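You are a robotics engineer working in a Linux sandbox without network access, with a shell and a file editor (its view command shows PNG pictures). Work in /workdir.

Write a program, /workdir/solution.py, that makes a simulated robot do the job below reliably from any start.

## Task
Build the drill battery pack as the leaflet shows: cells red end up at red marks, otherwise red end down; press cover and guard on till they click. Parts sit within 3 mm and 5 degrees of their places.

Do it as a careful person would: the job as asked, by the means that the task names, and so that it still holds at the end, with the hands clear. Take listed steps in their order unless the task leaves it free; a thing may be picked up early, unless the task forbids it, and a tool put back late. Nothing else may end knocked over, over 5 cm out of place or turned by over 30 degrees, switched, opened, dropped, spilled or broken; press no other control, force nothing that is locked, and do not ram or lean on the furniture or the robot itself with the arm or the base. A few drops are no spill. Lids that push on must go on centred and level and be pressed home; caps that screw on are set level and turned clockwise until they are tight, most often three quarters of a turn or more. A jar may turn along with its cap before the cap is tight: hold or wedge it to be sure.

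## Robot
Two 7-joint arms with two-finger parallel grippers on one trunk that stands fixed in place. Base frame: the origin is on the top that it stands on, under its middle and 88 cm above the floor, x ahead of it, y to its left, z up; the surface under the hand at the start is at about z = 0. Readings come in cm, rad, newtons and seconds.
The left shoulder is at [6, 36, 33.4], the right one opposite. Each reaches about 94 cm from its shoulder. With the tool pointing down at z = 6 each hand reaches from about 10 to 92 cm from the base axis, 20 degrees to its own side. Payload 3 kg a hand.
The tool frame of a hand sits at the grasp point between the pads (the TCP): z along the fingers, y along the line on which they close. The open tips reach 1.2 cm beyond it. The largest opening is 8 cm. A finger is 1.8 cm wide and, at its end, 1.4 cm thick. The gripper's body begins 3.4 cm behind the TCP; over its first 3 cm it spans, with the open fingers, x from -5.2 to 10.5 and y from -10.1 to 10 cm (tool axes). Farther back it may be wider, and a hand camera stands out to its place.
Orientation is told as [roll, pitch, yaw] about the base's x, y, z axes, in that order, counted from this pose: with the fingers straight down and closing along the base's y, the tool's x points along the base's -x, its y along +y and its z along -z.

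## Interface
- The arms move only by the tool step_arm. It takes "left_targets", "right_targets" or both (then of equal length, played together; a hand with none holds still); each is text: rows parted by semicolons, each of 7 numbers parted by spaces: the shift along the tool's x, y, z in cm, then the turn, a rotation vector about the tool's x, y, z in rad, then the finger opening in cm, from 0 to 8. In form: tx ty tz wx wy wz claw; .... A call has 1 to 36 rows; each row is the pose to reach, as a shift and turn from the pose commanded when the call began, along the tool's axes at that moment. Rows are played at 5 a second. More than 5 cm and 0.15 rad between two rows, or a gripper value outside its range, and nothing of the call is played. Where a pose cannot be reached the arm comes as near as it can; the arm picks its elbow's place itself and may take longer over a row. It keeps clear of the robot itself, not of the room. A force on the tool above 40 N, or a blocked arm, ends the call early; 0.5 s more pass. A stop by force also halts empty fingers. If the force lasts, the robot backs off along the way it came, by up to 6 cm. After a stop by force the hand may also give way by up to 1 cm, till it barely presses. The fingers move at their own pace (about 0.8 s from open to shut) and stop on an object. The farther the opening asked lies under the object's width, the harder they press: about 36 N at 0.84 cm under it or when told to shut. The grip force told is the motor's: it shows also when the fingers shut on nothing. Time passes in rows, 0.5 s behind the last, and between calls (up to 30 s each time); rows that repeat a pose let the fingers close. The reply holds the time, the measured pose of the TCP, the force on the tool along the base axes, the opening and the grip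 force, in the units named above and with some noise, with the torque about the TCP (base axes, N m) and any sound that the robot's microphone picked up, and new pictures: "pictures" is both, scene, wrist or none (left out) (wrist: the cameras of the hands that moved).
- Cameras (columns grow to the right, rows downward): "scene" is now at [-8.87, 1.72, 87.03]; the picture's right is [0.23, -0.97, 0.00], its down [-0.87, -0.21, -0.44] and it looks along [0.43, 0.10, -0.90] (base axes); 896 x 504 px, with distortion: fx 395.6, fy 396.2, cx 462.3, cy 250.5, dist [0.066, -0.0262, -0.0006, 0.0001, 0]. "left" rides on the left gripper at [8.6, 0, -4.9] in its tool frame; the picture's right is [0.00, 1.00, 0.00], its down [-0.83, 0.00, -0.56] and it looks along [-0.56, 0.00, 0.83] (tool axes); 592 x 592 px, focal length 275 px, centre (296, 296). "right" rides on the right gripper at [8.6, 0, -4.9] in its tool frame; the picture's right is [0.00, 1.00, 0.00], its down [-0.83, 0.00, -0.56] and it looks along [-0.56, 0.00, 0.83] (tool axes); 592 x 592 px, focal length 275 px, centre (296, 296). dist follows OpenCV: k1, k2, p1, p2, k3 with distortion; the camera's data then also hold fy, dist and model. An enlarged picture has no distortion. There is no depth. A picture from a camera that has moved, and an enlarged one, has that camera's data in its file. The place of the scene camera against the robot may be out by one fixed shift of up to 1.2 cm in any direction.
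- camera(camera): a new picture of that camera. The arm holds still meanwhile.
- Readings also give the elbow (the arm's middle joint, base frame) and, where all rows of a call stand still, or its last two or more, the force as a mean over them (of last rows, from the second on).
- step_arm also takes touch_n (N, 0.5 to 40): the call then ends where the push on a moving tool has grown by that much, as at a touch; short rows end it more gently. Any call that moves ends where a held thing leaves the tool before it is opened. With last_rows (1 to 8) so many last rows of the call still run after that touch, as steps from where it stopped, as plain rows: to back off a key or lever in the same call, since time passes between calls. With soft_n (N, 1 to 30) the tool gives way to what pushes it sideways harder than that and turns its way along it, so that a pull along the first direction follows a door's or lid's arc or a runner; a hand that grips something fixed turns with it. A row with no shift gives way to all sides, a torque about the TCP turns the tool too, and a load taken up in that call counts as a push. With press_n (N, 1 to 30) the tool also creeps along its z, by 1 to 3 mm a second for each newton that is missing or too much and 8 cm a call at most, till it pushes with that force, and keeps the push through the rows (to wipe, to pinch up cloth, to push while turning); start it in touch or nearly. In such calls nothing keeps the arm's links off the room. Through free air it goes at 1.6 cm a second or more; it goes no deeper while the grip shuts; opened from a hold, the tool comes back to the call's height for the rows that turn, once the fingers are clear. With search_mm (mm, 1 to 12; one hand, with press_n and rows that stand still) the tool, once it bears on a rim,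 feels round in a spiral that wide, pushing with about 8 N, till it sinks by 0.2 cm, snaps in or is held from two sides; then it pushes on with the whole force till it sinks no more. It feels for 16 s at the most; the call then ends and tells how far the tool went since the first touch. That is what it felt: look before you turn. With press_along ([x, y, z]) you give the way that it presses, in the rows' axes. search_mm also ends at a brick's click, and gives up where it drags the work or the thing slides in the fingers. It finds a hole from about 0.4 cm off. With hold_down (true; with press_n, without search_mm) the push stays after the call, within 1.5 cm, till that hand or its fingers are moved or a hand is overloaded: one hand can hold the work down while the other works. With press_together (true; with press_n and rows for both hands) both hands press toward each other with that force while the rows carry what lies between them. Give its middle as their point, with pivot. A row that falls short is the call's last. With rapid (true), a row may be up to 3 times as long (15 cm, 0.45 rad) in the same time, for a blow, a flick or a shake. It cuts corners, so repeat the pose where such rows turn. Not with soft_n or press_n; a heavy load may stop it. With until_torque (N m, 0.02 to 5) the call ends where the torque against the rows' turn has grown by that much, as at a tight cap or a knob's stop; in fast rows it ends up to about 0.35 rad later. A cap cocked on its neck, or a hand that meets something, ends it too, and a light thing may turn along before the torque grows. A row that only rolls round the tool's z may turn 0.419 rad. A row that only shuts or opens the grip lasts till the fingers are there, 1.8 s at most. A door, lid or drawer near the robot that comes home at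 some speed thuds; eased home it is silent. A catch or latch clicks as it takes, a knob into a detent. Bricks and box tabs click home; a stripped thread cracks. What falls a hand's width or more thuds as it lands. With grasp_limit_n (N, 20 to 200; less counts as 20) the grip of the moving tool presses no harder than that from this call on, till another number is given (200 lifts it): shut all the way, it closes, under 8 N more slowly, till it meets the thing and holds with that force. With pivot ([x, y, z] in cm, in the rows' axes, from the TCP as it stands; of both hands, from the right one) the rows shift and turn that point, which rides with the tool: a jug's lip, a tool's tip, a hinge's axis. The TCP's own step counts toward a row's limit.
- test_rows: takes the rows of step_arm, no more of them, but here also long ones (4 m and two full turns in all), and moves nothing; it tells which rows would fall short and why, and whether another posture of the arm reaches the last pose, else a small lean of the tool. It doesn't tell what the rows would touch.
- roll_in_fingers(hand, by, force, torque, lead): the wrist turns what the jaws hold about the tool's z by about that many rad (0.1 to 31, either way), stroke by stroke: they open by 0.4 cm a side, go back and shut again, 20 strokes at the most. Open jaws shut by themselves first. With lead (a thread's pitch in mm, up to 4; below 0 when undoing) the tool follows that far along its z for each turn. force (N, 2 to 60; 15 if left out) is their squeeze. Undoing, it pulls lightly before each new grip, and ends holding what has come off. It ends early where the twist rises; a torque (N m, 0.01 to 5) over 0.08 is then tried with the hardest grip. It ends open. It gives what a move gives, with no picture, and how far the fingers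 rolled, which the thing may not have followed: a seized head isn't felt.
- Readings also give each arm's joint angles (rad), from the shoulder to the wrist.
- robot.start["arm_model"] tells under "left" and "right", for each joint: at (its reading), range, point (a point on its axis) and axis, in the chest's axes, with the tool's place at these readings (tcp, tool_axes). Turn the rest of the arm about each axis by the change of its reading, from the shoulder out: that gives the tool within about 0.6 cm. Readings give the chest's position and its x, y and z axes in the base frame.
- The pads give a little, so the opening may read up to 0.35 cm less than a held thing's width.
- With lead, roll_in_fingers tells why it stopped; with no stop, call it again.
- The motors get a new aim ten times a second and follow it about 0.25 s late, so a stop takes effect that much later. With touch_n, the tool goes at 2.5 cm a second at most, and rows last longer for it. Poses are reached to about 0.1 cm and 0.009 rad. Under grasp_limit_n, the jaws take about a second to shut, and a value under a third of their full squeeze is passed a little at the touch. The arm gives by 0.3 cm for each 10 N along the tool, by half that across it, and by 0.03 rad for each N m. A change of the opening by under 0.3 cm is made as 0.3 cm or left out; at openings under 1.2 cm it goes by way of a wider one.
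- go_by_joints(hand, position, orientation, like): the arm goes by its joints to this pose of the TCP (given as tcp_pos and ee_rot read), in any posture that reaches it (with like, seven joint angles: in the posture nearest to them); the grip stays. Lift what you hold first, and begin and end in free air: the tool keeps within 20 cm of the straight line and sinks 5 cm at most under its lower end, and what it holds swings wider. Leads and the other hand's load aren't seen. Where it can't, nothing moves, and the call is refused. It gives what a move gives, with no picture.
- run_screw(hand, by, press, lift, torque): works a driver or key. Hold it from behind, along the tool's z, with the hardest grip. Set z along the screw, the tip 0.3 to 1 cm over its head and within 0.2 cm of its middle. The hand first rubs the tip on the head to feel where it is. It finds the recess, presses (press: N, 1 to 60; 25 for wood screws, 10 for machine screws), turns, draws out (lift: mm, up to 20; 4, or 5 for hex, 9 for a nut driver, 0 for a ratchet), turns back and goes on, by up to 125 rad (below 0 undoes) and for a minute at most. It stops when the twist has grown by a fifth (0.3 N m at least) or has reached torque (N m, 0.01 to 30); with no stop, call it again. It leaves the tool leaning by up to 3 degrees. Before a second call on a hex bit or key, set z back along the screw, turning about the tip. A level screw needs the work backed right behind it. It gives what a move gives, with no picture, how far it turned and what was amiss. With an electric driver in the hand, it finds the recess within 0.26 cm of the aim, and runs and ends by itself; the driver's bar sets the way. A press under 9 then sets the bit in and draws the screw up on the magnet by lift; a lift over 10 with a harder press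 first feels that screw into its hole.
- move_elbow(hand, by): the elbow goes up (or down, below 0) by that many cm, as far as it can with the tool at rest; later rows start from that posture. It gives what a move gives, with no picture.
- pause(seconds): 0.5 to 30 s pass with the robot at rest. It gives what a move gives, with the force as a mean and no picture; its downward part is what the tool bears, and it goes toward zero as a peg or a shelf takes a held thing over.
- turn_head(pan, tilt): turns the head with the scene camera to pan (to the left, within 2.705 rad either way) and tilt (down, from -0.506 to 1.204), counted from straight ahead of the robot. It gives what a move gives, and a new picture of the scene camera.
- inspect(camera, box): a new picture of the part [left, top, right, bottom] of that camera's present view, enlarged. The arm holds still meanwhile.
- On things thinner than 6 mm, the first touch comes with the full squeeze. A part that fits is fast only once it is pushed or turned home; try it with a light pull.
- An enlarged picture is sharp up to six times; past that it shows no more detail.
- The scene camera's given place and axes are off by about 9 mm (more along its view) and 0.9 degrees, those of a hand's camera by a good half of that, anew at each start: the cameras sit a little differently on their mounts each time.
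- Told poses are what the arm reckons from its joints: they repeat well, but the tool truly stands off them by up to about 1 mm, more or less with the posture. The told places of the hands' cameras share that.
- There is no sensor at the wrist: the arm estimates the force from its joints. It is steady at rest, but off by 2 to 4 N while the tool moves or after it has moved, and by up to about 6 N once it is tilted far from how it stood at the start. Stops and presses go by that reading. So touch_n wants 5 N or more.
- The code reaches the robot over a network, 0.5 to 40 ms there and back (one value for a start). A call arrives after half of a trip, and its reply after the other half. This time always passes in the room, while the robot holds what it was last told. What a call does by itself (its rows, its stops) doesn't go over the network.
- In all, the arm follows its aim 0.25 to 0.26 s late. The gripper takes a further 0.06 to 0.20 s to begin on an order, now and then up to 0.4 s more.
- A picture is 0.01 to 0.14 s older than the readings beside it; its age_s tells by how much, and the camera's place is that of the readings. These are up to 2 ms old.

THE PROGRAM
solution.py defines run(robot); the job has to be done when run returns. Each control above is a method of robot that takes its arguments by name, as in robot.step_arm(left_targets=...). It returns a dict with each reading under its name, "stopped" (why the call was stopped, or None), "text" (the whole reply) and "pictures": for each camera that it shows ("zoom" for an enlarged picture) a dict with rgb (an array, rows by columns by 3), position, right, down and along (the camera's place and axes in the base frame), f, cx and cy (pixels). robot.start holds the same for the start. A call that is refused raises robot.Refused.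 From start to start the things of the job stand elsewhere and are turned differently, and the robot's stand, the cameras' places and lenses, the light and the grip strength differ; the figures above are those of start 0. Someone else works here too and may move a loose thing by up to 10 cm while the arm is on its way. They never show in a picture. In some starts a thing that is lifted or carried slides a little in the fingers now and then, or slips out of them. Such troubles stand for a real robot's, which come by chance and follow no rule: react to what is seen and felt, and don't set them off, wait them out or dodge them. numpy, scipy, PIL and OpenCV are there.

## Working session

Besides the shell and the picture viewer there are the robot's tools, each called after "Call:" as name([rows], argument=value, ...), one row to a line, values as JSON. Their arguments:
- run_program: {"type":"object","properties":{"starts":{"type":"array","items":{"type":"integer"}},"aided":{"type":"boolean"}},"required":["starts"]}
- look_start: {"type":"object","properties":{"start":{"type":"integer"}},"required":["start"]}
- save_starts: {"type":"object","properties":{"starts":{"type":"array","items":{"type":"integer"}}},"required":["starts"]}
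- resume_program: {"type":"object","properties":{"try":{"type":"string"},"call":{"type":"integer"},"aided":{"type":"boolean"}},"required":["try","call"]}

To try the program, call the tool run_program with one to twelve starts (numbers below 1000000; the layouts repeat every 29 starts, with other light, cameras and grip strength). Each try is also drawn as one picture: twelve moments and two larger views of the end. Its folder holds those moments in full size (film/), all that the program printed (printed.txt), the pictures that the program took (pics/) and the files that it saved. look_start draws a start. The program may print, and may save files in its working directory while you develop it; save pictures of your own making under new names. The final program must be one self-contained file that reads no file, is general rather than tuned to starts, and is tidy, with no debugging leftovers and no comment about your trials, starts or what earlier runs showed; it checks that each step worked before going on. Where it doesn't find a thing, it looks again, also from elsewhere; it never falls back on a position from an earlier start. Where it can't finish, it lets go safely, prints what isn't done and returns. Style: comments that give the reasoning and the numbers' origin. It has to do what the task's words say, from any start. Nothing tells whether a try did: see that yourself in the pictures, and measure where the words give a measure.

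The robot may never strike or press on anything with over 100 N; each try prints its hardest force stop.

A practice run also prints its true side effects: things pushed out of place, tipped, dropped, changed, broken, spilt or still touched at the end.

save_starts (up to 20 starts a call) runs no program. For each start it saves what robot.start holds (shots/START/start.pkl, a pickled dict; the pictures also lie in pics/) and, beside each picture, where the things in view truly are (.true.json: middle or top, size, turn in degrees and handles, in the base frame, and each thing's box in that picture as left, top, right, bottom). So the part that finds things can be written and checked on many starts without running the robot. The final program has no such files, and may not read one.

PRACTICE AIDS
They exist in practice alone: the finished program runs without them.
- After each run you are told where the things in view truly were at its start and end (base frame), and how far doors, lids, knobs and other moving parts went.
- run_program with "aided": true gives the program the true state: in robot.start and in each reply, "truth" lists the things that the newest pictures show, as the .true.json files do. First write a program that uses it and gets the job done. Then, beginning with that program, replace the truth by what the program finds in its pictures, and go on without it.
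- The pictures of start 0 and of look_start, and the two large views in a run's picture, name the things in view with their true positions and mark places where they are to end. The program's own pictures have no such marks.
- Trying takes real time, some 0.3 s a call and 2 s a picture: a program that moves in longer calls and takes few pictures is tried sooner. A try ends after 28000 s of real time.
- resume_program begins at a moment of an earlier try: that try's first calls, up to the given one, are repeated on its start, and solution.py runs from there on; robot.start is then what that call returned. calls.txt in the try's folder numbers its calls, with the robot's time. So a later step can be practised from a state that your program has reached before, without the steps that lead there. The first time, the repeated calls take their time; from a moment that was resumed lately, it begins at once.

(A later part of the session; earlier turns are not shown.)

```bash
cd /workdir && cat src/f_job.py
```

```text
# ---------------------------------------------------------------- the job

# Heights of the parts' frames in the finished pack, over the case's top face.
SEATS = {'cell': 0.15, 'plate': 2.3, 'cover': -1.1, 'guard': 6.1}
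# How far above its seat a part is still clear of all that it goes into or over.
ENTRIES = {'cell': 6.0, 'plate': 1.6, 'cover': 8.6, 'guard': 1.5}

# Where the hands look from: x and y from the case's middle, z, yaw, pitch. Close-ups of the case
# from three sides calibrate the camera; wide views from both long sides of the board show the parts.
FIRST_LOOKS = {'left': [(38, 19, 28, 0, 0.4), (38, 5, 34, 0, 0.4), (38, 32, 38, 0, 0.4)],
               'right': [(36, 2, 30, 0, 0.3), (36, -15, 34, 0, 0.3), (36, 20, 34, 0, 0.3)]}
CLOSE_UPS = {'left': [(9, -5, 17, 0, 0.5), (6, -6, 20, -PI / 2, 0), (7, -3, 20, -PI, 0)],
             'right': [(6, -7, 14, 0, 0.6), (3.6, 0.4, 16, PI / 2, 0), (-0.8, 0, 16, PI, 0)]}
WIDE_VIEWS = {'left': [(13, 24, 34, -PI, 0.1), (10, 34, 38, -0.7 * PI, 0.2), (8, 28, 36, 0, 0.4), (1, 27, 46, 0, 0.45)],
              'right': [(13, 13, 30, PI, 0.1), (11.5, -5, 30, PI, 0), (10, -24, 30, PI, 0), (0, -22, 38, 0, 0.45),
                        (-2, 8, 38, 0, 0.45)]}


class Lost(Trouble):
    """A part is not where it was thought to be."""


class Job:
    def __init__(self, robot):
        self.robot = robot
        self.arms = self.right, self.left = Arm(robot, 'right'), Arm(robot, 'left')
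        self.scene, self.red_up = None, {}
        self.done = {}                                  # the parts in the pack, by pocket or by kind
        self.avoid = []                                 # grips that went wrong

    def other(self, arm):
        return self.left if arm is self.right else self.right

    # -- getting about

    def glide(self, arm, *goals, **options):
        arrived = arm.glide(*goals, **options)
        self.check_load(arm)
        return arrived

    def check_load(self, arm):
        if arm.load and arm.opening < arm.hold.width - 0.7:
            part, arm.load = arm.load, None
            self.scene.parts.remove(part)
            raise Lost(f'the {part.kind} slipped out of the {arm.side} hand')

    def outfit(self, arm):
        """Points on a hand and on its load, in the tool frame."""
        load = [apply(arm.hold.frame, skin(arm.load.kind, 0.8))] if arm.load else []
        return np.concatenate([HAND_POINTS, finger_points(arm.grip if not load else arm.hold.width)] + load)

    def travel(self, arm, goal, joints=None):
        """Lifts the hand, swings it over at the lowest height that is clear, and leaves it above the goal."""
        other, points = self.other(arm), self.outfit(arm)
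        chart = Chart(self.scene, [arm.load, other.load]) if self.scene else None
        beside = cKDTree(apply(other.tool, self.outfit(other)))
        refused = set()
        for needed, height in product((4, 2), (16, 22, 30, 40)):
            start, end = (at_height(each, max(each[2, 3], height)) for each in (arm.aim, goal))
            first, last = arm.posture(start, arm.joints), arm.posture(end, joints)
            if first is None or last is None or height in refused:
                continue
            path = np.linspace(first, last, 3 + int(14 * abs(last - first).max()))
            swept = apply_all(arm.forward(path)[0], points)
            if chart and min(chart.room(swept).min(), chart.room(arm.link_points(path)).min() + 3) < needed:
                continue
            if beside.query(swept.reshape(-1, 3), distance_upper_bound=2)[0].min() < 2:
                continue
            arm.parked = False
            if start[2, 3] > arm.aim[2, 3] + 0.3 and not self.glide(arm, start, pace=4):
                raise Trouble(f'the {arm.side} hand was stopped on its way up')
            arrived = arm.swing(end, last)
            self.check_load(arm)
            if arrived:
                return
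            if arrived is not None:
                raise Trouble(f'the {arm.side} hand was stopped on its way')
            refused.add(height)
        raise Trouble(f'the {arm.side} hand has no clear way')

    def park(self, arm):
        """Takes an arm high up and out to its own side."""
        if not arm.parked:
            self.travel(arm, tool_pose((28, 1.55 * arm.pivots[0, 1], 48)))
            arm.parked = True

    # -- looking

    def visit(self, arm, spot, origin=(0, 0)):
        """Goes to a looking place; returns whether it could."""
        x, y, z, yaw, pitch = spot
        goal = tool_pose((origin[0] + x, origin[1] + y, z), yaw, pitch)
        try:
            self.travel(arm, goal)
        except Trouble:
            return False
        return True

    def calibrate(self, arm):
        """Finds the case, and from it the camera's mount and white balance. Returns the first wide view."""
        views, sightings = [], []
        case = None
        for spot in FIRST_LOOKS[arm.side]:
            if case is None and self.visit(arm, spot):
                views = [arm.look()]
                case = find_case(views[0], (spot[0] - 6, spot[1]), 30)
        if case is None:
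            raise Trouble('the case is nowhere to be seen')
        for spot in [None] + CLOSE_UPS[arm.side]:
            if spot:
                if not self.visit(arm, spot, case[:2, 3]):
                    continue
                views.append(arm.look(apply(case, block((-9, 9), (-5, 5), (0, 0), 20))))
            rough = find_case(views[-1], case[:2, 3], 10)
            if rough is not None:
                seen, share = fit_part(views[-1:], 'case', rough, [1, 1, 1, 0.1, 0.1, 0.1], (0.5, 0.25, 0.12, 0.08))
                sightings.append((views[-1], inverse(views[-1].frame) @ seen))
                case, miss = calibrate(arm.camera, sightings)
        if len(sightings) < 3 or miss > 0.2:
            raise Trouble(f'the {arm.side} camera could not be calibrated')
        arm.case = case
        colours = mark_colours(views[1:], case)
        self.red_up = {pocket: green < 0.6 * red for pocket, (red, green, _) in colours.items()}
        white = np.median([colour for pocket, colour in colours.items() if not self.red_up[pocket]], axis=0)
        arm.camera.balance = np.float32(white.mean() / white)
        return views[0]

    def look_around(self, arm, lift=0):
        self.park(self.other(arm))
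        return [arm.look() for x, y, z, yaw, pitch in WIDE_VIEWS[arm.side]
                if self.visit(arm, (x, y, z + lift, yaw, pitch), arm.case[:2, 3])]

    def survey(self):
        """The first look at everything. The start pictures count too."""
        views = [arm.view(self.robot.start['pictures'][arm.side]) for arm in self.arms]
        for arm in (self.left, self.right):
            self.park(self.other(arm))
            views += [self.calibrate(arm)] + self.look_around(arm)
        self.scene = Scene(self.right.case)
        self.find_parts(views)

    def find_parts(self, views):
        """Finds all loose parts anew; returns whether none is missing."""
        scene = self.scene
        scene.parts = []
        for kind, count in COUNTS.items():
            scene.find(views, kind, count - sum(part.kind == kind for part in scene.packed))
        scene.carve(views)
        return len(scene.parts) + len(scene.packed) == sum(COUNTS.values())

    def look_again(self, lift):
        views = []
        for arm in sorted(self.arms, key=lambda arm: arm.parked):
            views += self.look_around(arm, lift)
            if self.find_parts(views):
                break

    def find_held(self, viewer, holder):
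        """Measures where the holder's part sits in its fingers, for it may have slid."""
        kind, expected = holder.load.kind, holder.tool @ holder.hold.frame
        points = apply(expected, skin(kind, 0.8))
        view = viewer.look(np.r_[points + 0.8, points - 0.8])
        best = (expected, 0.0)
        for slide in (np.eye(4), shift(z=0.7), turn(y=0.25), turn(y=-0.25), shift(x=0.7), shift(x=-0.7)):
            if best[1] < 0.7:                           # the pads leave it free only to move along their faces
                fit = fit_part([view], kind, holder.tool @ slide @ holder.hold.frame, [0.5, 0.08, 0.5, 0.01, 0.2, 0.01],
                               (0.6, 0.3, 0.15, 0.08), holder.tool[:3, :3])
                best = max(best, fit, key=lambda each: each[1])
        if best[1] < 0.4:
            raise Trouble(f'the {kind} cannot be made out in the {holder.side} hand')
        holder.hold = holder.hold._replace(frame=inverse(holder.tool) @ best[0])

    # -- taking and leaving

    def pick(self, part, stand):
        """Looks at a part from just above, in case it has been moved, and takes it."""
        arm, hold = stand.arm, stand.hold
        self.park(self.other(arm))
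        self.travel(arm, shift(z=6) @ stand.tool, stand.joints)
        arm.grip = hold.width + OPEN_BY
        if not self.glide(arm, shift(z=6) @ stand.tool, hold=1):
            raise Trouble(f'the {arm.side} hand did not get above the {part.kind}')
        view = arm.look()
        frame, share = self.scene.refit(view, part)
        if share < 0.4 or length(frame[:3, 3] - part.frame[:3, 3]) > 0.9:
            raise Lost(f'the {part.kind} is not where it was')
        taken = frame @ inverse(part.frame) @ stand.tool @ hold.frame
        part.frame = frame
        self.scene.carve([view])
        stand = best_stand(arm, hold, [taken], arm.grip, Chart(self.scene))
        if not stand.arm or not arm.can_glide(shift(z=5) @ stand.tool, stand.tool):
            raise Trouble(f'there is no room to take the {part.kind} this way')
        if not self.glide(arm, shift(z=5) @ stand.tool, stand.tool, pace=1, hold=1, touch_n=8):
            raise Lost(f'the {arm.side} hand touched something on its way to the {part.kind}')
        self.grasp(arm, part, hold)

    def grasp(self, arm, part, hold):
        arm.set_grip(0)
        if part.kind == 'guard' and abs(arm.opening - hold.width) > 0.22:
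            # Its sides differ by only 0.4, so the fingers tell better than a picture which they have.
            hold = hold._replace(frame=hold.frame @ turn(z=PI / 2), width=2 * sum(GUARD_HALF) - hold.width)
        if not -0.4 < arm.opening - hold.width < 0.2:
            arm.set_grip(hold.width + OPEN_BY)
            raise Lost(f'the {arm.side} hand did not get hold of the {part.kind}')
        arm.load, arm.hold = part, hold

    def let_go(self, arm, retreat, by=LET_GO_BY):
        part, arm.load = arm.load, None
        part.frame = arm.tool @ arm.hold.frame
        arm.set_grip(arm.hold.width + by)
        if not arm.glide(retreat, pace=2):
            raise Trouble(f'the {arm.side} hand did not get clear of the {part.kind}')

    def hand_over(self, giver):
        """Passes a cell to the other hand, which takes it by its free end."""
        taker, part = self.other(giver), giver.load
        for give, take in meetings(giver, taker, Chart(self.scene, [part]))[:4]:
            try:
                self.park(taker)
                self.travel(giver, give.tool, give.joints)
                self.travel(taker, take.tool @ shift(z=-7), take.joints)
                break
            except Lost:
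                raise
            except Trouble:
                continue
        else:
            raise Trouble('the hands cannot meet')
        taker.grip = 2 * CELL_R + OPEN_BY
        if not (self.glide(giver, give.tool) and taker.glide(take.tool @ shift(z=-4), hold=1)):
            raise Trouble('the hands did not meet')
        planned = giver.tool @ giver.hold.frame
        self.find_held(taker, giver)
        tool = giver.tool @ giver.hold.frame @ inverse(planned) @ giver.tool @ inverse(give.tool) @ take.tool
        if not taker.glide(tool @ shift(z=-3), tool, pace=0.6, hold=1, touch_n=8):
            taker.glide(tool @ shift(z=-7))
            raise Trouble('the taking hand touched something')
        self.grasp(taker, part, take.hold)
        self.let_go(giver, giver.aim @ shift(z=-7), OPEN_BY)
        self.park(giver)

    def bring_above(self, arm, goals, clear):
        """Carries the load over the best of the goals and returns the tool's pose for setting it there."""
        def plan():
            stand = best_stand(arm, arm.hold, goals, arm.hold.width + LET_GO_BY / 2, Chart(self.scene, [arm.load]))
            if not stand.arm:
                raise Trouble(f'the {arm.side} hand has no room to set the {arm.load.kind} down')
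            return stand

        stand = plan()
        self.travel(arm, shift(z=clear) @ stand.tool, stand.joints)
        self.find_held(arm, arm)
        goals = [stand.tool @ stand.hold.frame]
        stand = plan()
        if not self.glide(arm, at_height(stand.tool, arm.aim[2, 3]), shift(z=clear) @ stand.tool):
            raise Trouble(f'the {arm.side} hand did not get the {arm.load.kind} above its place')
        return stand.tool

    def set_aside(self, arm, goals):
        """Stands the load on bare wood."""
        tool = self.bring_above(arm, goals, 3)
        self.glide(arm, shift(z=-0.1) @ tool, pace=0.4, touch_n=8)
        if arm.tool[2, 3] > tool[2, 3] + 0.5:
            raise Trouble(f'the {arm.load.kind} met something before it stood')
        self.let_go(arm, shift(z=5) @ arm.aim, OPEN_BY)

    def seats(self, case, step):
        """The poses that finish a step."""
        if step in self.red_up:
            column, row = step
            return spun(case @ shift(column * PITCH, row * ROW, SEATS['cell']) @ turn(x=0 if self.red_up[step] else PI), 4)
        if step == 'guard':
            return spun(case @ shift(TOWER_X, 0, SEATS[step]), 2)
        return [case @ shift(z=SEATS[step])]

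    def fit_in(self, arm, step):
        """Lowers the load into its seat by touch, feeling for the way in where it catches."""
        part = arm.load
        tool = self.bring_above(arm, self.seats(arm.case, step), ENTRIES[part.kind])
        self.glide(arm, shift(z=-0.15) @ tool, pace=0.45, touch_n=8)
        print('   down', part.kind, np.round(between(tool, arm.tool), 3), arm.force, arm.reply['stopped'])
        if arm.tool[2, 3] > tool[2, 3] + 0.3:
            raise Trouble(f'the {part.kind} does not go in')
        self.let_go(arm, at_height(arm.aim, max(16, arm.aim[2, 3] + 4)))
        self.scene.parts.remove(part)
        self.scene.packed.append(part)
        self.done[step] = part

    # -- the steps

    def fetch(self, part, pick, place):
        self.avoid.append((pick.arm.side, pick.tool))
        self.pick(part, pick)
        if place.arm is not pick.arm:
            self.hand_over(pick.arm)
        self.avoid.pop()

    def do(self, step):
        """Puts one part into the pack; a part that cannot get there as it lies is first set down better."""
        kind = 'cell' if step in self.red_up else step
        for _ in range(3):
            parts = [part for part in self.scene.parts if part.kind == kind]
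            if not parts:
                raise Lost(f'there is no {kind} to be seen')
            # The guard is too small to show its lean in the fingers, so it is only taken from level.
            leaning = kind == 'guard' and parts[0].frame[2, 2] < 0.997
            route = None if leaning else best_route(self.arms, self.scene, parts, self.seats(self.scene.case, step), self.avoid)
            if route:
                self.fetch(*route)
                return self.fit_in(route[2].arm, step)
            spots = free_spots(self.scene, parts[0])
            route = best_route(self.arms, self.scene, parts, spots, self.avoid)
            if not route:
                raise Lost(f'no hand can take the {kind}')
            self.fetch(*route)
            self.set_aside(route[2].arm, spots)
        raise Trouble(f'the {kind} cannot be brought to the pack')

    def run(self):
        self.survey()
        back = int(np.sign(self.scene.case[0, 1]))      # the row that is farther from the robot
        steps = [(column, row) for row in (back, -back) for column in range(-2, 3)] + ['plate', 'cover', 'guard']
        for step in steps:
            for attempt in range(4):
                try:
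                    self.do(step)
                    break
                except Trouble as trouble:
                    print(step, trouble)
                    for arm in self.arms:
                        if arm.load:
                            self.set_aside(arm, free_spots(self.scene, arm.load))
                    if isinstance(trouble, Lost):
                        self.look_again(3 * attempt)
            else:
                return


def run(robot):
    Job(robot).run()
```

```bash
cd /workdir && cat src/d_arm.py src/e_plan.py
```

```text
# ---------------------------------------------------------------- the arms

LINK_SKIN = 6.5 * unit(block((-1, 1), (-1, 1), (-1, -0.01), 0.7))   # the links are about 13 cm thick


def spins(axis, angles):
    return Rotation.from_rotvec(np.outer(np.nan_to_num(angles), axis))


def angle_about(axis, start, end):
    """The angle about an axis from one direction to another."""
    return np.arctan2(np.cross(start, end) @ axis, (start * end).sum(-1) - (start @ axis) * (end @ axis))


def two_turns(outer, inner, start, end, flip):
    """The angles about two square axes that bring start to end; flip picks one of two answers."""
    a, b = end @ outer, start @ inner
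    c = flip * np.sqrt((end ** 2).sum(-1) - a ** 2 - b ** 2)
    halfway = a[..., None] * outer + np.asarray(b)[..., None] * inner + c[..., None] * np.cross(outer, inner)
    return angle_about(outer, halfway, end), angle_about(inner, start, halfway)


class Arm:
    """One arm: its kinematics, its moves and its camera."""

    def __init__(self, robot, side):
        self.robot, self.side, self.camera = robot, side, Camera()
        model = robot.start['arm_model'][side]
        chest = pose(robot.start['chest position'], np.array(robot.start['chest axes']).T)
        self.rest, (self.low, self.high) = np.array(model['at']), np.array(model['range']).T
        self.pivots, self.axes = apply(chest, model['point']), unit(np.array(model['axis']) @ chest[:3, :3].T)
        self.rest_tool = chest @ pose(model['tcp'], Rotation.from_matrix(np.array(model['tool_axes']).T).as_matrix())
        self.flange = apply(inverse(self.rest_tool), self.pivots[6])    # in the tool frame
        self.note(robot.start)
        self.aim, self.grip = self.tool, self.opening
        self.load, self.hold = None, None               # the part in the fingers, and how they hold it
        self.case, self.parked = None, False            # the case's pose as this arm has measured it

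    def note(self, reply):
        side = self.side
        self.tool = pose(reply[side + '_tcp_pos'], Rotation.from_euler('xyz', reply[side + '_ee_rot']).as_matrix() @ DOWN)
        self.joints, self.opening = np.array(reply[side + '_joint angles']), reply[side + '_opening']
        self.force, self.reply = np.array(reply[side + '_contact_force']), reply

    # -- kinematics

    def forward(self, joints):
        """Tool poses, joint pivots and joint axes for a batch of postures."""
        count = len(joints)
        spin, move = np.tile(np.eye(3), (count, 1, 1)), np.zeros((count, 3))
        pivots, axes = np.zeros((count, 7, 3)), np.zeros((count, 7, 3))
        for k, (pivot, axis) in enumerate(zip(self.pivots, self.axes)):
            pivots[:, k], axes[:, k] = spin @ pivot + move, spin @ axis
            spin = spin @ Rotation.from_rotvec(np.outer(joints[:, k] - self.rest[k], axis)).as_matrix()
            move = pivots[:, k] - spin @ pivot
        tools = np.tile(np.eye(4), (count, 1, 1))
        tools[:, :3, :3], tools[:, :3, 3] = spin @ self.rest_tool[:3, :3], spin @ self.rest_tool[:3, 3] + move
        return tools, pivots, axes

    def postures(self, goal):
        """All postures that reach a pose, in closed form, for every 0.04 rad of the last joint.

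        Axes 1 to 3 meet in the shoulder and axes 5 and 6 in the wrist. So the distance between
        the two gives joint 4, the shoulder's bearing from the hand gives 5 and 6, and the turn
        that is left gives 1 to 3.
        """
        axes, (shoulder, elbow, wrist, flange) = self.axes, self.pivots[[0, 3, 4, 6]]
        change = goal @ inverse(self.rest_tool)
        q7 = np.tile(np.arange(self.low[6], self.high[6], 0.04) - self.rest[6], 4)
        flips = np.repeat([[1, 1], [1, -1], [-1, 1], [-1, -1]], len(q7) // 4, axis=0).T
        seen = spins(axes[6], q7).apply(apply(inverse(change), shoulder) - flange) + flange - wrist
        upper, lower = shoulder - elbow, wrist - elbow
        with np.errstate(invalid='ignore'):             # NaN marks what is out of reach
            bend = np.arccos((upper @ upper + lower @ lower - (seen ** 2).sum(1)) / (2 * length(upper) * length(lower)))
            now = angle_about(axes[3], upper, lower) % (2 * PI)
            q4 = 2 * PI - bend - now
            q5, q6 = two_turns(axes[4], axes[5], seen, spins(axes[3], -q4).apply(upper) - lower, flips[0])
            left = Rotation.from_matrix(change[:3, :3]) * (
                spins(axes[3], q4) * spins(axes[4], q5) * spins(axes[5], q6) * spins(axes[6], q7)).inv()
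            q1, q2 = two_turns(axes[0], axes[1], axes[2], left.apply(axes[2]), flips[1])
            q3 = angle_about(axes[2], axes[1], ((spins(axes[0], q1) * spins(axes[1], q2)).inv() * left).apply(axes[1]))
            joints = (np.c_[q1, q2, q3, q4, q5, q6, q7] + self.rest - self.low) % (2 * PI) + self.low
            return joints[((joints > self.low + 0.04) & (joints < self.high - 0.04)).all(1)]

    def strain(self, joints):
        """How far postures are from easy ones.

        Easy means elbow up, not stretched out, and 0.3 rad of room to every stop, for closer to
        a stop the arm starts to swing its elbow on its own.
        """
        _, q2, q3, q4, q5, _, _ = joints.T
        crowded = np.maximum(0.3 - np.minimum(self.high - joints, joints - self.low), 0)
        return ((1.5 * np.sin(q2) * np.sin(q3)) ** 2 + (0.8 * q3) ** 2 + (0.4 * q5) ** 2
                + (5 * np.maximum(1.1 - q4, 0)) ** 2 + ((8 * crowded) ** 2).sum(-1))

    def posture(self, goal, near=None):
        """The easiest posture for a pose, or the one nearest to a given one; None if there is none."""
        choice = self.postures(goal)
        if not len(choice):
            return None
        return choice[np.argmin(self.strain(choice) + (0 if near is None else 3 * ((choice - near) ** 2).sum(1)))]

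    def link_points(self, joints):
        """Points under and beside the wrist and the forearm, for a batch of postures."""
        _, pivots, axes = self.forward(joints)
        elbow, wrist, flange = pivots[:, 3], pivots[:, 4], pivots[:, 6]
        middles = [flange, wrist, wrist + 6 * axes[:, 5], wrist - 6 * axes[:, 5]] + [wrist + k * (elbow - wrist) for k in (0.25, 0.5)]
        return (np.stack(middles, 1)[:, :, None] + LINK_SKIN).reshape(len(joints), -1, 3)

    # -- moves

    def rows(self, goals, pace, hold=0):
        """Rows along straight lines through the goals, pace cm a row at most."""
        poses, last = [], self.aim
        for goal in goals:
            way = between(last, goal)
            count = max(1, int(np.ceil(max(length(way[:3]) / pace, length(way[3:]) / 0.13))))
            poses += [last @ step(way * (k + 1) / count) for k in range(count)]
            last = goal
        return poses + [last] * hold

    def text(self, poses):
        return {self.side + '_targets': ';'.join(' '.join('%.4f' % v for v in (*between(self.aim, row), self.grip))
                                                 for row in poses)}

    def can_glide(self, *goals):
        return 'fall short' not in self.robot.test_rows(**self.text(goals))['text']

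    def glide(self, *goals, pace=3.0, hold=0, **options):
        """Straight moves. Returns whether the tool got there without a stop."""
        poses = self.rows(goals, pace, hold)
        for first in range(0, len(poses), 36):
            part = poses[first:first + 36]
            self.note(self.robot.step_arm(**self.text(part), **options))
            arrived = not self.reply['stopped'] and 'out of reach' not in self.reply['text']
            # Rows count from the commanded pose, which is only known while the tool follows it.
            lag = between(part[-1], self.tool)
            self.aim = part[-1] if arrived and length(lag[:3]) < 0.2 and length(lag[3:]) < 0.015 else self.tool
            if not arrived:
                return False
        return True

        self.grip = opening
        self.glide(self.aim, hold=1)

    def swing(self, goal, joints):
        """A move by joints. Returns whether the tool got there, or None if the robot refused the move."""
        try:
            self.note(self.robot.go_by_joints(
                hand=self.side, position=goal[:3, 3].tolist(), like=joints.tolist(),
                orientation=Rotation.from_matrix(goal[:3, :3] @ DOWN).as_euler('xyz').tolist()))
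        except self.robot.Refused:
            return None
        arrived = length(between(goal, self.tool)[:3]) < 0.3 and not self.reply['stopped']
        self.aim = goal if arrived else self.tool
        return arrived

    def look(self, points=None):
        """A picture: the whole view, or enlarged to just hold these points."""
        if points is None:
            picture = self.robot.camera(camera=self.side)['pictures'][self.side]
        else:
            whole = self.robot.start['pictures'][self.side]
            size = whole['rgb'].shape[0]
            spots = View(whole, self.tool, self.opening, self.camera).project(points)
            half = int(np.clip(np.ptp(spots, axis=0).max() / 2 + 5, size / 8, size / 2))
            x, y = np.clip((spots.min(0) + spots.max(0)) / 2, half, size - half).astype(int).tolist()
            picture = self.robot.inspect(camera=self.side, box=[x - half, y - half, x + half, y + half])['pictures']['zoom']
        return self.view(picture)

    def view(self, picture):
        # The camera's told axes have more digits than the tool's, so they give the tool's turn.
        axes = Rotation.from_matrix(np.array([picture['right'], picture['down'], picture['along']]).T).as_matrix()
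        return View(picture, pose(self.tool[:3, 3], axes @ CAMERA_AXES.T), self.opening, self.camera)


# ---------------------------------------------------------------- planning

# A way to hold a part: its pose in the tool frame, its width between the pads, and a cost.
Hold = namedtuple('Hold', 'frame width cost')
# A pose of one arm for taking or leaving a part.
Stand = namedtuple('Stand', 'cost arm hold tool joints')
NOWHERE = Stand(np.inf, None, None, None, None)

GRIP_DEPTH = 0.5                    # the TCP lies this far within a cell's end, which keeps the fingers off its neighbours
OPEN_BY, LET_GO_BY = 1.4, 0.55      # how much wider than a part the fingers open to take it and to leave it
# Costs for keeping none, one, two, ... of the chart's margins.
FINGER_COSTS = np.array([np.inf, 1.5, 0.6, 0.1, 0, 0])
HAND_COSTS = np.array([np.inf, 6, 3, 1, 0.3, 0])
HANDOVER_COST, WORST_COST = 2.5, 16


def tip_depth(pitch):
    """How far the fingertips' lowest edge lies under the TCP, with 0.25 to spare."""
    return TIP * np.cos(pitch) + 0.9 * abs(np.sin(pitch)) + 0.25


def cell_hold(red_free, lean=0.0, offset=0.0):
    """A cell held by one end; the other end leans this far from the tool's z, away from the camera."""
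    frame = turn(y=-lean) @ shift(offset, 0, CELL_HALF - GRIP_DEPTH) @ turn(x=0 if red_free else PI)
    return Hold(frame, 2 * CELL_R, 0.0)


def holds(part):
    """The ways to hold a part as it lies, the plainest first. Leaning gains reach and room."""
    if part.kind == 'cell' and part.upright:
        return [cell_hold(part.frame[2, 2] < 0, lean)._replace(cost=4 * lean ** 2) for lean in (0, 0.25, -0.2, 0.45, 0.65)]
    if part.kind == 'cell':
        return [cell_hold(red_free, PI / 2 - pitch, tip_depth(pitch) - CELL_R)._replace(cost=2 * pitch ** 2)
                for pitch in (0, 0.2, 0.42, 0.6, 0.8) for red_free in (False, True)]
    x, half, _, low, high, _ = SHAPES[part.kind][-1]    # the tower, the chimney or the guard itself
    return [Hold(inverse(tool_pose((x, 0, max(high - 0.9, low + tip_depth(pitch)) + rise), quarter * PI / 2, pitch)),
                 2 * half[1 - quarter % 2], 4 * pitch ** 2 + 4 * rise)
            for pitch, rise in product((0, 0.25, -0.25, 0.45, -0.45, 0.65), (0, 0.35, 0.6) if part.kind == 'guard' else (0,))
            for quarter in range(4)]


def spun(frame, count):
    return [frame @ turn(z=2 * PI * k / count) for k in range(count)]


def alike(part):
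    """The poses in which a part looks as it does now, as far as a grip from above can use them."""
    if part.kind != 'cell':
        return [part.frame]
    if part.upright:
        return spun(part.frame, 24)
    down = np.arctan2(-part.frame[2, 1], -part.frame[2, 0])
    return [part.frame @ turn(z=down + roll) for roll in (0, 0.08, -0.08)]


def best_stand(arm, hold, frames, opening, chart, limit=WORST_COST, avoid=()):
    """The cheapest clear and reachable pose with the held part at one of the frames.

    Room is quick to look up and postures are slow to find, so the search goes in the order of
    room and ends where no later pose can gain 0.4 on the best one.
    """
    tools = np.reshape(frames, (-1, 4, 4)) @ inverse(hold.frame)
    span = np.linalg.norm(apply_all(tools, arm.flange[None])[:, 0] - arm.pivots[0], axis=1)
    tools, span = tools[(span < 81) & (tools[:, 2, 2] < 0.9)], span[(span < 81) & (tools[:, 2, 2] < 0.9)]
    if not len(tools):
        return NOWHERE
    costs = (FINGER_COSTS[chart.room(apply_all(tools, finger_points(opening)), 0)]
             + HAND_COSTS[chart.room(apply_all(tools, HAND_POINTS))]
             + 0.1 * (1 - tools[:, :3, 0] @ arm.aim[:3, 0]))                    # a short turn is quicker
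    for side, tried in avoid:
        costs += 3 * (side == arm.side) * (np.linalg.norm((tools - tried) * (5, 5, 5, 1), axis=(1, 2)) < 2.5)
    best = NOWHERE
    for k in np.argsort(costs + 0.01 * abs(span - 50)):
        if costs[k] + 0.4 > min(best.cost, limit):
            break
        joints = arm.posture(tools[k])
        if joints is None or not chart.room(arm.link_points(joints[None]))[0]:
            continue
        # On the way up the wrist passes the shoulder's height, where the elbow is bent the most.
        higher = arm.posture(shift(z=7) @ tools[k], joints) if span[k] < 35 else joints
        cost = costs[k] + (np.inf if higher is None else arm.strain(np.array([joints, higher])).max())
        if cost < min(best.cost, limit):
            best = Stand(cost, arm, hold, tools[k], joints)
    return best


def other_end(hold):
    """How the second hand holds a cell that it has taken by the free end."""
    return cell_hold(hold.frame[:3, 2] @ hold.frame[:3, 3] < 0)


def best_route(arms, scene, parts, goals, avoid):
    """The cheapest way to bring one of the parts to one of the goals, as (part, pick, place).

    If the two stands are of different arms, the part is a cell and changes hands in between.
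    """
    chart, best, limit = Chart(scene), None, WORST_COST
    places = {}

    def place_for(arm, hold):
        key = arm.side, hold.frame.round(3).tobytes()
        if key not in places:
            places[key] = best_stand(arm, hold, goals, hold.width + LET_GO_BY / 2, chart)
        return places[key]

    parts = sorted(parts, key=lambda part: length(part.frame[:2, 3] - scene.case[:2, 3]))
    options = [(hold.cost + extra, part, hold, giver, taker) for part in parts for hold in holds(part)
               for giver, taker in product(arms, arms) for extra in [HANDOVER_COST * (giver is not taker)]
               if giver is taker or part.kind == 'cell']
    for cost, part, hold, giver, taker in sorted(options, key=lambda option: option[0]):
        if cost + 0.4 > limit:
            break
        place = place_for(taker, hold if giver is taker else other_end(hold))
        cost += place.cost
        if cost + 0.4 < limit:
            pick = best_stand(giver, hold, alike(part), hold.width + OPEN_BY, chart, limit - cost, avoid)
            if pick.arm:
                best, limit = (part, pick, place), cost + pick.cost
    return best


def meetings(giver, taker, chart):
    """Pairs of stands, the easiest first, at which the taker has the free end of the giver's cell."""
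    hold = other_end(giver.hold)
    body = cKDTree(apply(inverse(giver.hold.frame), HAND_POINTS))
    rolls = [roll for roll in (0, PI)                   # the fingers stay parallel and the hands 2 cm apart
             if body.query(apply(turn(z=roll) @ inverse(hold.frame), HAND_POINTS))[0].min() > 2]
    # The cell's free end points across to the taker's side, midway between the two arms.
    across = np.sign(taker.pivots[0, 1]) * np.sign(giver.hold.frame[:3, 2] @ giver.hold.frame[:3, 3])
    found = []
    for slope, slant in product((0, 0.6, -0.6), (0, 0.5, -0.5)):
        for frame in spun(shift(38, 0, 30) @ turn(z=slant) @ turn(x=slope - across * PI / 2) @ turn(z=0.1), 4):
            give = best_stand(giver, giver.hold, [frame], 4, chart, 6)
            if give.arm:
                take = best_stand(taker, hold, [frame @ turn(z=roll) for roll in rolls], 4, chart, 6)
                if take.arm:
                    found.append((give, take))
    return sorted(found, key=lambda pair: pair[0].cost + pair[1].cost)


def free_spots(scene, part, count=3):
    """Places on level wood with room all round, near the middle of both arms' reach."""
    chart = Chart(scene, [part])
    grid = apply(at_height(scene.case, 0), block((-34, 20), (-4, 20), (0, 0), 1.5))
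    grid[:, 2] = BOARD_TOP * scene.inside(BOARD, grid)
    size = SHAPES[part.kind][0][1][0]
    grid = grid[scene.inside(BOARD, grid, -size - 0.5) == scene.inside(BOARD, grid, size + 0.5)]
    disc = np.concatenate([rounded_box((0, 0), (r, r), r, 0.3, '', 0.8)[0] for r in np.arange(0.3, size + 1.5, 0.8)])
    room = chart.room(grid[:, None] + disc, 0)
    order = np.argsort(np.linalg.norm(grid[:, :2] - (38, 10), axis=1) - 4 * room)
    spots = []
    for spot in grid[order][room[order] > 1]:
        if len(spots) < count and all(length(spot - other) > 5 for other in spots):
            spots.append(spot)
    if part.kind == 'cell':
        return [frame for spot in spots for end in (0, PI) for frame in spun(shift(*spot) @ shift(z=CELL_HALF) @ turn(x=end), 8)]
    return [frame for spot in spots for frame in spun(shift(*spot) @ turn(z=heading(scene.case)), 4)]
```

```bash
cd /workdir && cat src/c_scene.py src/dev_hooks.py
```

```text
# ---------------------------------------------------------------- finding the parts

CORNER, EXTENT = np.array([4.0, -46.0]), np.array([60.0, 116.0])    # the stretch of bench that the arms work on
COUNTS = {'cover': 1, 'plate': 1, 'guard': 1, 'cell': 10}


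class Part:
    def __init__(self, kind, frame):
        self.kind, self.frame = kind, frame

    @property
    def upright(self):
        return abs(self.frame[2, 2]) > 0.97


def probes(kind, grow):
    """A few rings of points round a part's main body, this far outside its walls."""
    _, half, radius, low, high, _ = SHAPES[kind][0]
    heights = np.linspace(low + 0.2 * (high - low), high - 0.1, 2 if high - low < 2 else 3)
    return np.concatenate([rounded_box((0, 0), np.add(half, grow), max(radius + grow, 0), z, '', 0.6 * half[1])[0]
                           for z in heights])


def lays(kind):
    """The ways in which a part may rest, turned in steps; halfway up, they serve for bench and board."""
    if kind == 'cell':
        ways = [shift(z=CELL_HALF)] + [shift(z=CELL_R) @ turn(z=yaw) @ turn(y=PI / 2) for yaw in np.arange(0, PI, PI / 10)]
    else:
        ways = [turn(z=yaw) for yaw in (np.arange(0, PI / 2, PI / 10) if kind == 'guard' else np.arange(0, PI, PI / 30))]
    return [shift(z=BOARD_TOP / 2) @ way for way in ways]


def guesses(views, kind):
    """Poses, the best first, at which the part's inside has its colour in all views and its outside not."""
    grain, rise = 0.3, 0.45
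    shape = tuple(int(n) for n in EXTENT / grain)
    colour, top = SHAPES[kind][0][5], SHAPES[kind][0][4] - SHAPES[kind][0][3] + BOARD_TOP
    images = [np.dstack([view.layer(colour) * view.open_part(), view.open_part()]) for view in views]
    sums = np.array([sum(view.to_grid(image, CORNER, grain, shape, z) for view, image in zip(views, images))
                     for z in np.arange(0, top + rise, rise)])
    volume = sums[..., 0] / np.maximum(sums[..., 1], 2)     # one view alone proves nothing
    found = []
    for lay in lays(kind):
        middle = apply(lay, probes(kind, -0.3))[:, 2].mean()
        spots = np.argwhere(cv2.blur(volume[int(round(middle / rise))], (9, 9) if kind == 'plate' else (3, 3)) > 0.45)
        score = np.zeros(shape, np.float32)
        for grow, weight in ((-0.3, 1), (0.45, -0.6)):
            x, y, z = np.round(apply(lay, probes(kind, grow)) / (grain, grain, rise)).astype(int).T
            score[tuple(spots.T)] += weight * volume[np.clip(z, 0, len(volume) - 1), np.clip(spots[:, :1] + x, 0, shape[0] - 1),
                                                     np.clip(spots[:, 1:] + y, 0, shape[1] - 1)].mean(1)
        peaks = np.argwhere((score > 0.35) & (score == cv2.dilate(score, np.ones((7, 7)))))
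        found += [(score[tuple(peak)], shift(*(CORNER + peak * grain)) @ lay) for peak in peaks]
    return [frame for _, frame in sorted(found, key=lambda each: -each[0])]


def shown(views, points, colour):
    """The share of these points that have the colour, in the views that hold them."""
    values = [sample(view.layer(colour), view.project(points))[view.shows(view.project(points))] for view in views]
    return np.concatenate(values + [[0]]).mean()


def redness(views, frame):
    """How red the end of a cell looks that its z points to."""
    return shown(views, apply(frame, rounded_box((0, 0), (0.85, 0.85), 0.85, CELL_HALF - 0.3, '')[0]), 'red')


def red_end_first(views, frame):
    """The cell's pose with z toward its red end. Of a standing cell only the upper end is sure to show."""
    other = frame @ turn(x=PI)
    return frame if redness(views, frame) > (0.4 if frame[2, 2] > 0.7 else redness(views, other)) else other


def bare_wood(view, on_board, bench, board):
    """Where a picture shows the bench or the board, given their hues. Shade and glare only scale a hue."""
    hue = view.hue()

    def like(reference, low, high):
        scale = hue @ reference / (reference @ reference)
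        return (scale > low) & (scale < high) & (np.linalg.norm(hue - scale[..., None] * reference, axis=2) < 0.06)

    return like(bench, 0.55, 1.5) | on_board & like(board, 0.7, 1.22)


class Scene:
    """What is known of the bench: the case, the loose parts, and a height map of all other things."""

    GRAIN, RISE, LEVELS = 0.15, 0.5, 36
    TALL = 33.0                                         # taken for what reaches the top level

    def __init__(self, case):
        self.case, self.parts, self.packed = case, [], []
        self.shape = tuple(int(n) for n in EXTENT / self.GRAIN)
        self.places = CORNER + self.GRAIN * np.indices(self.shape).transpose(1, 2, 0)
        self.free = np.tile(self.inside(BOARD, self.places), (self.LEVELS, 1, 1))    # the board holds only the job
        self.hues, self.others = None, None

    def inside(self, fitting, places, margin=0.0):
        (x0, x1), (y0, y1), _ = fitting
        x, y = np.moveaxis((np.asarray(places)[..., :2] - self.case[:2, 3]) @ self.case[:2, :2], -1, 0)
        return (x > x0 - margin) & (x < x1 + margin) & (y > y0 - margin) & (y < y1 + margin)

    def settle(self, views, kind, guess):
        """Fits a part from a rough guess. Returns the pose and the share of its outline that was found.

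        The guess may be turned by a half or a quarter. Lying level is preferred to leaning.
        """
        views = [view for view in views if view.shows(view.project(guess[:3, 3]))]
        place, standing = guess[:3, 3], kind == 'cell' and abs(guess[2, 2]) > 0.7
        base = BOARD_TOP * self.inside(BOARD, place, 0.5)
        if kind != 'cell':
            levels = [shift(*place[:2], base) @ turn(z=heading(guess) + by) for by in (0, PI / 2 if kind == 'guard' else PI)]
        elif standing:
            levels = [red_end_first(views, shift(*place[:2], base + CELL_HALF))]
        else:
            along = turn(z=np.arctan2(guess[1, 2], guess[0, 2])) @ turn(y=PI / 2)
            levels = [red_end_first(views, shift(*place[:2], base + CELL_R) @ along)]
        floor = TRAY[2] + 0.3 if standing and self.inside(TRAY, place) else -9
        reaches = (0.7, 0.35, 0.2, 0.12)
        fits = [fit_part(views, kind, level, [0.5, 0.5, 0.03, 0.004, 0.004, 0.15], reaches, floor=floor) for level in levels]
        if not standing and max(share for _, share in fits) < 0.8:
            leans = [turn(x, y) for x, y in ((0.3, 0), (-0.3, 0), (0, 0.3), (0, -0.3))] if kind == 'guard' else [np.eye(4)]
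            for level, lean in product(levels, leans):
                start = shift(*place[:2], level[2, 3] - base + BOARD_TOP / 2) @ lean @ pose(axes=level[:3, :3])
                frame, share = fit_part(views, kind, start, [0.5, 0.5, 0.5, 0.15, 0.15, 0.15], reaches)
                fits.append((frame, share - 0.08))
        return max(fits, key=lambda fit: fit[1])

    def refit(self, view, part):
        """Fits a known part to one close view; what rests level keeps its height."""
        level = part.upright if part.kind == 'cell' else part.frame[2, 2] > 0.9998
        floor = TRAY[2] + 0.3 if part.kind == 'cell' and level and self.inside(TRAY, part.frame[:3, 3]) else -9
        spread = [0.4, 0.4, 0.03, 0.004, 0.004, 0.1] if level else [0.4, 0.4, 0.12, 0.04, 0.04, 0.1]
        return fit_part([view], part.kind, part.frame, spread, (0.6, 0.3, 0.15, 0.1), floor=floor)

    def find(self, views, kind, count):
        """Adds up to count parts of this kind that the views show."""
        tried = [part.frame[:3, 3] for part in self.parts if part.kind == kind]
        for guess in guesses(views, kind):
            if count == 0 or len(tried) > 25:
                break
            if any(length(guess[:2, 3] - place[:2]) < 1.9 for place in tried):
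                continue
            if self.inside(JIG, guess[:3, 3], -1):      # that is the pack itself
                continue
            if kind == 'cell' and shown(views, apply(guess, probes(kind, -0.3)), 'green') < 0.04:
                continue
            frame, share = self.settle(views, kind, guess)
            tried.append(guess[:3, 3])
            if kind == 'cell' and frame[2, 2] > -0.7 and redness(views, frame) < 0.3:
                continue
            if share > (0.45 if kind == 'cell' else 0.55):  # wrong guesses score about 0.3, right ones 0.8
                self.parts.append(Part(kind, frame))
                count -= 1

    def carve(self, views):
        """Marks as free all the air that a camera has looked through, onto bare wood or a known part."""
        board = apply(at_height(self.case, BOARD_TOP), block(*BOARD[:2], (0, 0), 1))
        around = apply(at_height(self.case, 0), block(*np.add(BOARD[:2], (-6, 6)), (0, 0), 1))
        if self.hues is None:                           # most of the board, and of the strip round it, is bare
            self.hues = [np.median(np.concatenate([sample(view.hue(), view.project(spots))[view.shows(view.project(spots))]
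                                                   for view in views]), axis=0)
                         for spots in (around[~self.inside(BOARD, around, 1)], board[~self.inside(TRAY, board)])]
        for view in views:
            clear = bare_wood(view, view.region(board) > 0, *self.hues)
            for part in self.parts:
                for prism in SHAPES[part.kind]:
                    clear |= (view.region(hull_points(prism, part.frame)) > 0) & (view.layer(prism[5]) > 0.3)
            # Specks and seams up to 4 px wide are no things.
            clear = cv2.morphologyEx(np.uint8(clear), cv2.MORPH_CLOSE, np.ones((5, 5))) * np.uint8(view.open_part())
            for level, free in enumerate(self.free):
                free |= view.to_grid(clear, CORNER, self.GRAIN, self.shape, (level + 0.5) * self.RISE) > 0
        filled = self.LEVELS - np.argmin(self.free[::-1], axis=0)
        heights = np.where(self.free.all(0), 0, np.where(self.free[-1], (filled + 0.5) * self.RISE, self.TALL))
        self.others = cv2.morphologyEx(np.float32(heights), cv2.MORPH_OPEN, np.ones((5, 5)))    # nor are needles


@lru_cache(maxsize=None)
def skin(kind, gap):
    """Points all over a part's faces, about gap apart."""
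    rings = []
    for x, half, radius, low, high, _ in SHAPES[kind]:
        walls = [(0, z) for z in np.linspace(low, high, int((high - low) / gap) + 2)]
        for inset, z in walls + list(product(np.arange(0, min(half), gap), (low, high))):
            rings.append(rounded_box((x, 0), np.subtract(half, inset), max(radius - inset, 0), z, '', gap)[0])
    return np.concatenate(rings)


def finger_points(opening):
    """Points on the pads and on the links that slant outward behind them, in the tool frame."""
    slant = block((-1, 1), (1.4, 1.4), (-3.4, -0.5), 0.7)
    slant[:, 1] -= 0.55 * (slant[:, 2] + 0.5)
    one = np.r_[block((-0.9, 0.9), (0, 1.4), (-0.9, TIP), 0.7), slant] + (0, opening / 2, 0)
    return np.r_[one, one * (1, -1, 1)]


# The rest of the hand, measured in the other hand's pictures: the body's underside and walls, the
# box on its back, the camera on its bracket, and the flange.
HAND_POINTS = np.concatenate(
    [block((-1.9, 1.9), (-10.1, 10.1), (-3.4, -3.4), 0.8)]
    + [block((x, x), (-10.1, 10.1), (z, z), 1.0) for half, z in ((2.4, -5), (3.2, -8), (3.2, -10)) for x in (-half, half)]
    + [block((-5.2, -2), (-1.6, 1.6), (-4.4, -4.4), 0.8), block((-5.2, -5.2), (-1.6, 1.6), (-8, -4.4), 0.8),
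       apply(pose(CAMERA_PLACE, CAMERA_AXES), block((-1.2, 1.2), (-1.2, 1.2), (-1.8, 0), 0.9)), block((3, 8), (0, 0), (-6, -6))]
    + [rounded_box((0, 0), (r, r), r, z, '', 1.5)[0] for r, z in ((4.5, -10.3), (8, -12.5), (8, -15))])


class Chart:
    """The heights of everything on the bench, widened by a few margins.

    Nothing counts as open underneath, so a pose that is clear can be reached straight from above.
    """

    MARGINS = (0.15, 0.3, 0.6, 1.2, 2.1)

    def __init__(self, scene, lifted=()):
        self.grain, heights = scene.GRAIN, scene.others.copy()
        for fitting in (BOARD, TRAY, JIG):
            heights = np.maximum(heights, np.float32(fitting[2] * scene.inside(fitting, scene.places)))
        self.shape = heights.shape
        for part in [Part('case', scene.case)] + [part for part in scene.parts + scene.packed if part not in lifted]:
            points = apply(part.frame, skin(part.kind, 0.1))
            np.maximum.at(heights.reshape(-1), self.index(points), np.float32(points[:, 2]))
        self.layers = []
        for more in np.diff(self.MARGINS, prepend=0):
            size = 2 * int(round(more / self.grain)) + 1
            heights = cv2.dilate(heights, cv2.getStructuringElement(cv2.MORPH_ELLIPSE, (size, size)))
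            self.layers.append(heights.reshape(-1))

    def index(self, points):
        cells = np.int32((points[..., :2] - CORNER) / self.grain + 0.5)
        return np.clip(cells[..., 0], 0, self.shape[0] - 1) * self.shape[1] + np.clip(cells[..., 1], 0, self.shape[1] - 1)

    def room(self, points, headroom=0.8):
        """How many of the margins each set of points keeps: sideways, and times headroom upward."""
        index = self.index(points)
        return sum((points[..., 2] - layer[index]).min(-1) > 0.1 + headroom * margin
                   for layer, margin in zip(self.layers, self.MARGINS))


# ======== dev hooks
import pickle, time, traceback
np.set_printoptions(precision=3, suppress=True, linewidth=200)
LOG = open('log.txt', 'w')
def log(*a): print(*a, file=LOG, flush=True)
def pk(v): return (dict(rgb=v.raw, f=v.focal, cx=v.centre[0]+.5, cy=v.centre[1]+.5), v.tool, v.opening, v.camera.mount, v.camera.balance)
class Spy:
    def __init__(s, r): s.r, s.n, s.t, s.pics = r, 0, 0, 0
    def __getattr__(s, name):
        a = getattr(s.r, name)
        if name in ('start', 'Refused'): return a
        def f(**k):
            s.n += 1
            try: r = a(**k)
            except s.r.Refused as e:
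                log('  #%d %s REFUSED %s' % (s.n, name, str(e)[:300])); raise
            s.t = r.get('time', s.t)
            odd = [l for l in r['text'].split('\n') if not l.startswith(('left_', 'right_', 'time', 'chest', 'head', 'truth', 'left joints allow', 'right joints allow', 'hardest', 'stops so far', 'every row'))]
            if name in ('step_arm', 'go_by_joints'):
                h = k.get('hand') or ('left' if 'left_targets' in k else 'right')
                log('  #%d %.1f %s %s' % (s.n, s.t, name[:4], h[0]), np.round(r[h+'_tcp_pos'], 2), 'o%.2f' % r[h+'_opening'], 'F', r[h+'_contact_force'], 'q', np.round(r[h+'_joint angles'], 1), {x: y for x, y in k.items() if x.endswith(('_n', '_mm'))} or '', ' | '.join(odd)[:330])
            elif name == 'test_rows' and odd: log('  #%d' % s.n, name, ' | '.join(odd)[:200])
            elif name != 'test_rows': log('  #%d %s' % (s.n, name))
            return r
        return f
def wrap(cls, name, before=None, after=None):
    old = getattr(cls, name)
    def f(s, *a, **k):
        if before: before(s, *a)
        r = old(s, *a, **k)
        if after: after(s, r, *a)
        return r
    setattr(cls, name, f)
def d_stand(s): return '%s c%.1f tilt%.2f yaw%.0f' % (s.arm.side[0], s.cost, np.arccos(np.clip(-s.tool[2, 2], -1, 1)), np.degrees(np.arctan2(-s.tool[1, 0], -s.tool[0, 0])))
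def dump(job):
    st = dict(arms=[dict(mount=a.camera.mount, balance=a.camera.balance, case=a.case, parked=a.parked) for a in job.arms], red_up=job.red_up, hues=job.scene.hues, others=job.scene.others,
              parts=[(p.kind, p.frame) for p in job.scene.parts], done={k: (p.kind, p.frame) for k, p in job.done.items()}, free=np.packbits(job.scene.free))
    pickle.dump(st, open('state%03d.pkl' % job.robot.n, 'wb'))
wrap(Job, 'do', lambda s, step: (log('STEP', step, 'after call', s.robot.n, 'cpu %.0f' % time.process_time()), dump(s) if step in ((-2, 1), 'plate', 'cover', 'guard') else 0))
wrap(Job, 'fetch', lambda s, part, pick, place: log(' route', part.kind, part.frame[:3, 3], part.frame[:3, 2].round(2), d_stand(pick), '->', d_stand(place)))
wrap(Job, 'find_parts', lambda s, views: pickle.dump([pk(v) for v in views], open('views%03d.pkl' % s.robot.n, 'wb')), lambda s, r, views: log(' found', r, [(p.kind[:2], *p.frame[:2, 3].round(1).tolist(), round(float(p.frame[2, 2]), 2)) for p in s.scene.parts]))
wrap(Job, 'calibrate', None, lambda s, r, arm: log(' cal', arm.side, arm.case[:3, 3], heading(arm.case), between(pose(CAMERA_PLACE, CAMERA_AXES), arm.camera.mount)))
wrap(Scene, 'refit', None, lambda s, r, view, part: log('  refit %.2f' % r[1], r[0][:3, 3]-part.frame[:3, 3], between(part.frame, r[0])[3:]))
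_fit = fit_part
LAST = {}
def fit_part(views, kind, *a, **k):
    r = _fit(views, kind, *a, **k); LAST['share'] = r[1]; LAST['view'] = views[-1]; return r
def _held_before(s, viewer, holder): LAST['hold'] = holder.hold.frame
def _held(s, r, viewer, holder):
    log('  held %.2f' % LAST['share'], holder.hold.frame[:3, 3]-LAST['hold'][:3, 3], Rotation.from_matrix(holder.hold.frame[:3, :3]@LAST['hold'][:3, :3].T).as_rotvec())
    if holder.load.kind != 'cell' or LAST['share'] < .75: pickle.dump((pk(LAST['view']), holder.load.kind, holder.tool@holder.hold.frame), open('held%03d.pkl' % s.robot.n, 'wb'))
wrap(Job, 'find_held', _held_before, _held)
_init = Trouble.__init__
def _tr(s, *a): log(' TROUBLE', *a); Exception.__init__(s, *a)
Trouble.__init__ = _tr
STATE = None
def restore(job, st):
    for a, e in zip(job.arms, st['arms']): a.camera.mount, a.camera.balance, a.case, a.parked = e['mount'], e['balance'], e['case'], e['parked']
    sc = job.scene = Scene(job.right.case); job.red_up = st['red_up']; sc.hues, sc.others = st['hues'], st['others']
    sc.free = np.unpackbits(st['free'])[:sc.free.size].reshape(sc.free.shape).astype(bool)
    sc.parts = [Part(*p) for p in st['parts']]; job.done = {k: Part(*p) for k, p in st['done'].items()}; sc.packed = list(job.done.values())
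_run = run
def run(robot):
    try: _run(Spy(robot))
    except Exception: log(traceback.format_exc()); raise
    log('END cpu %.0f' % time.process_time())
```

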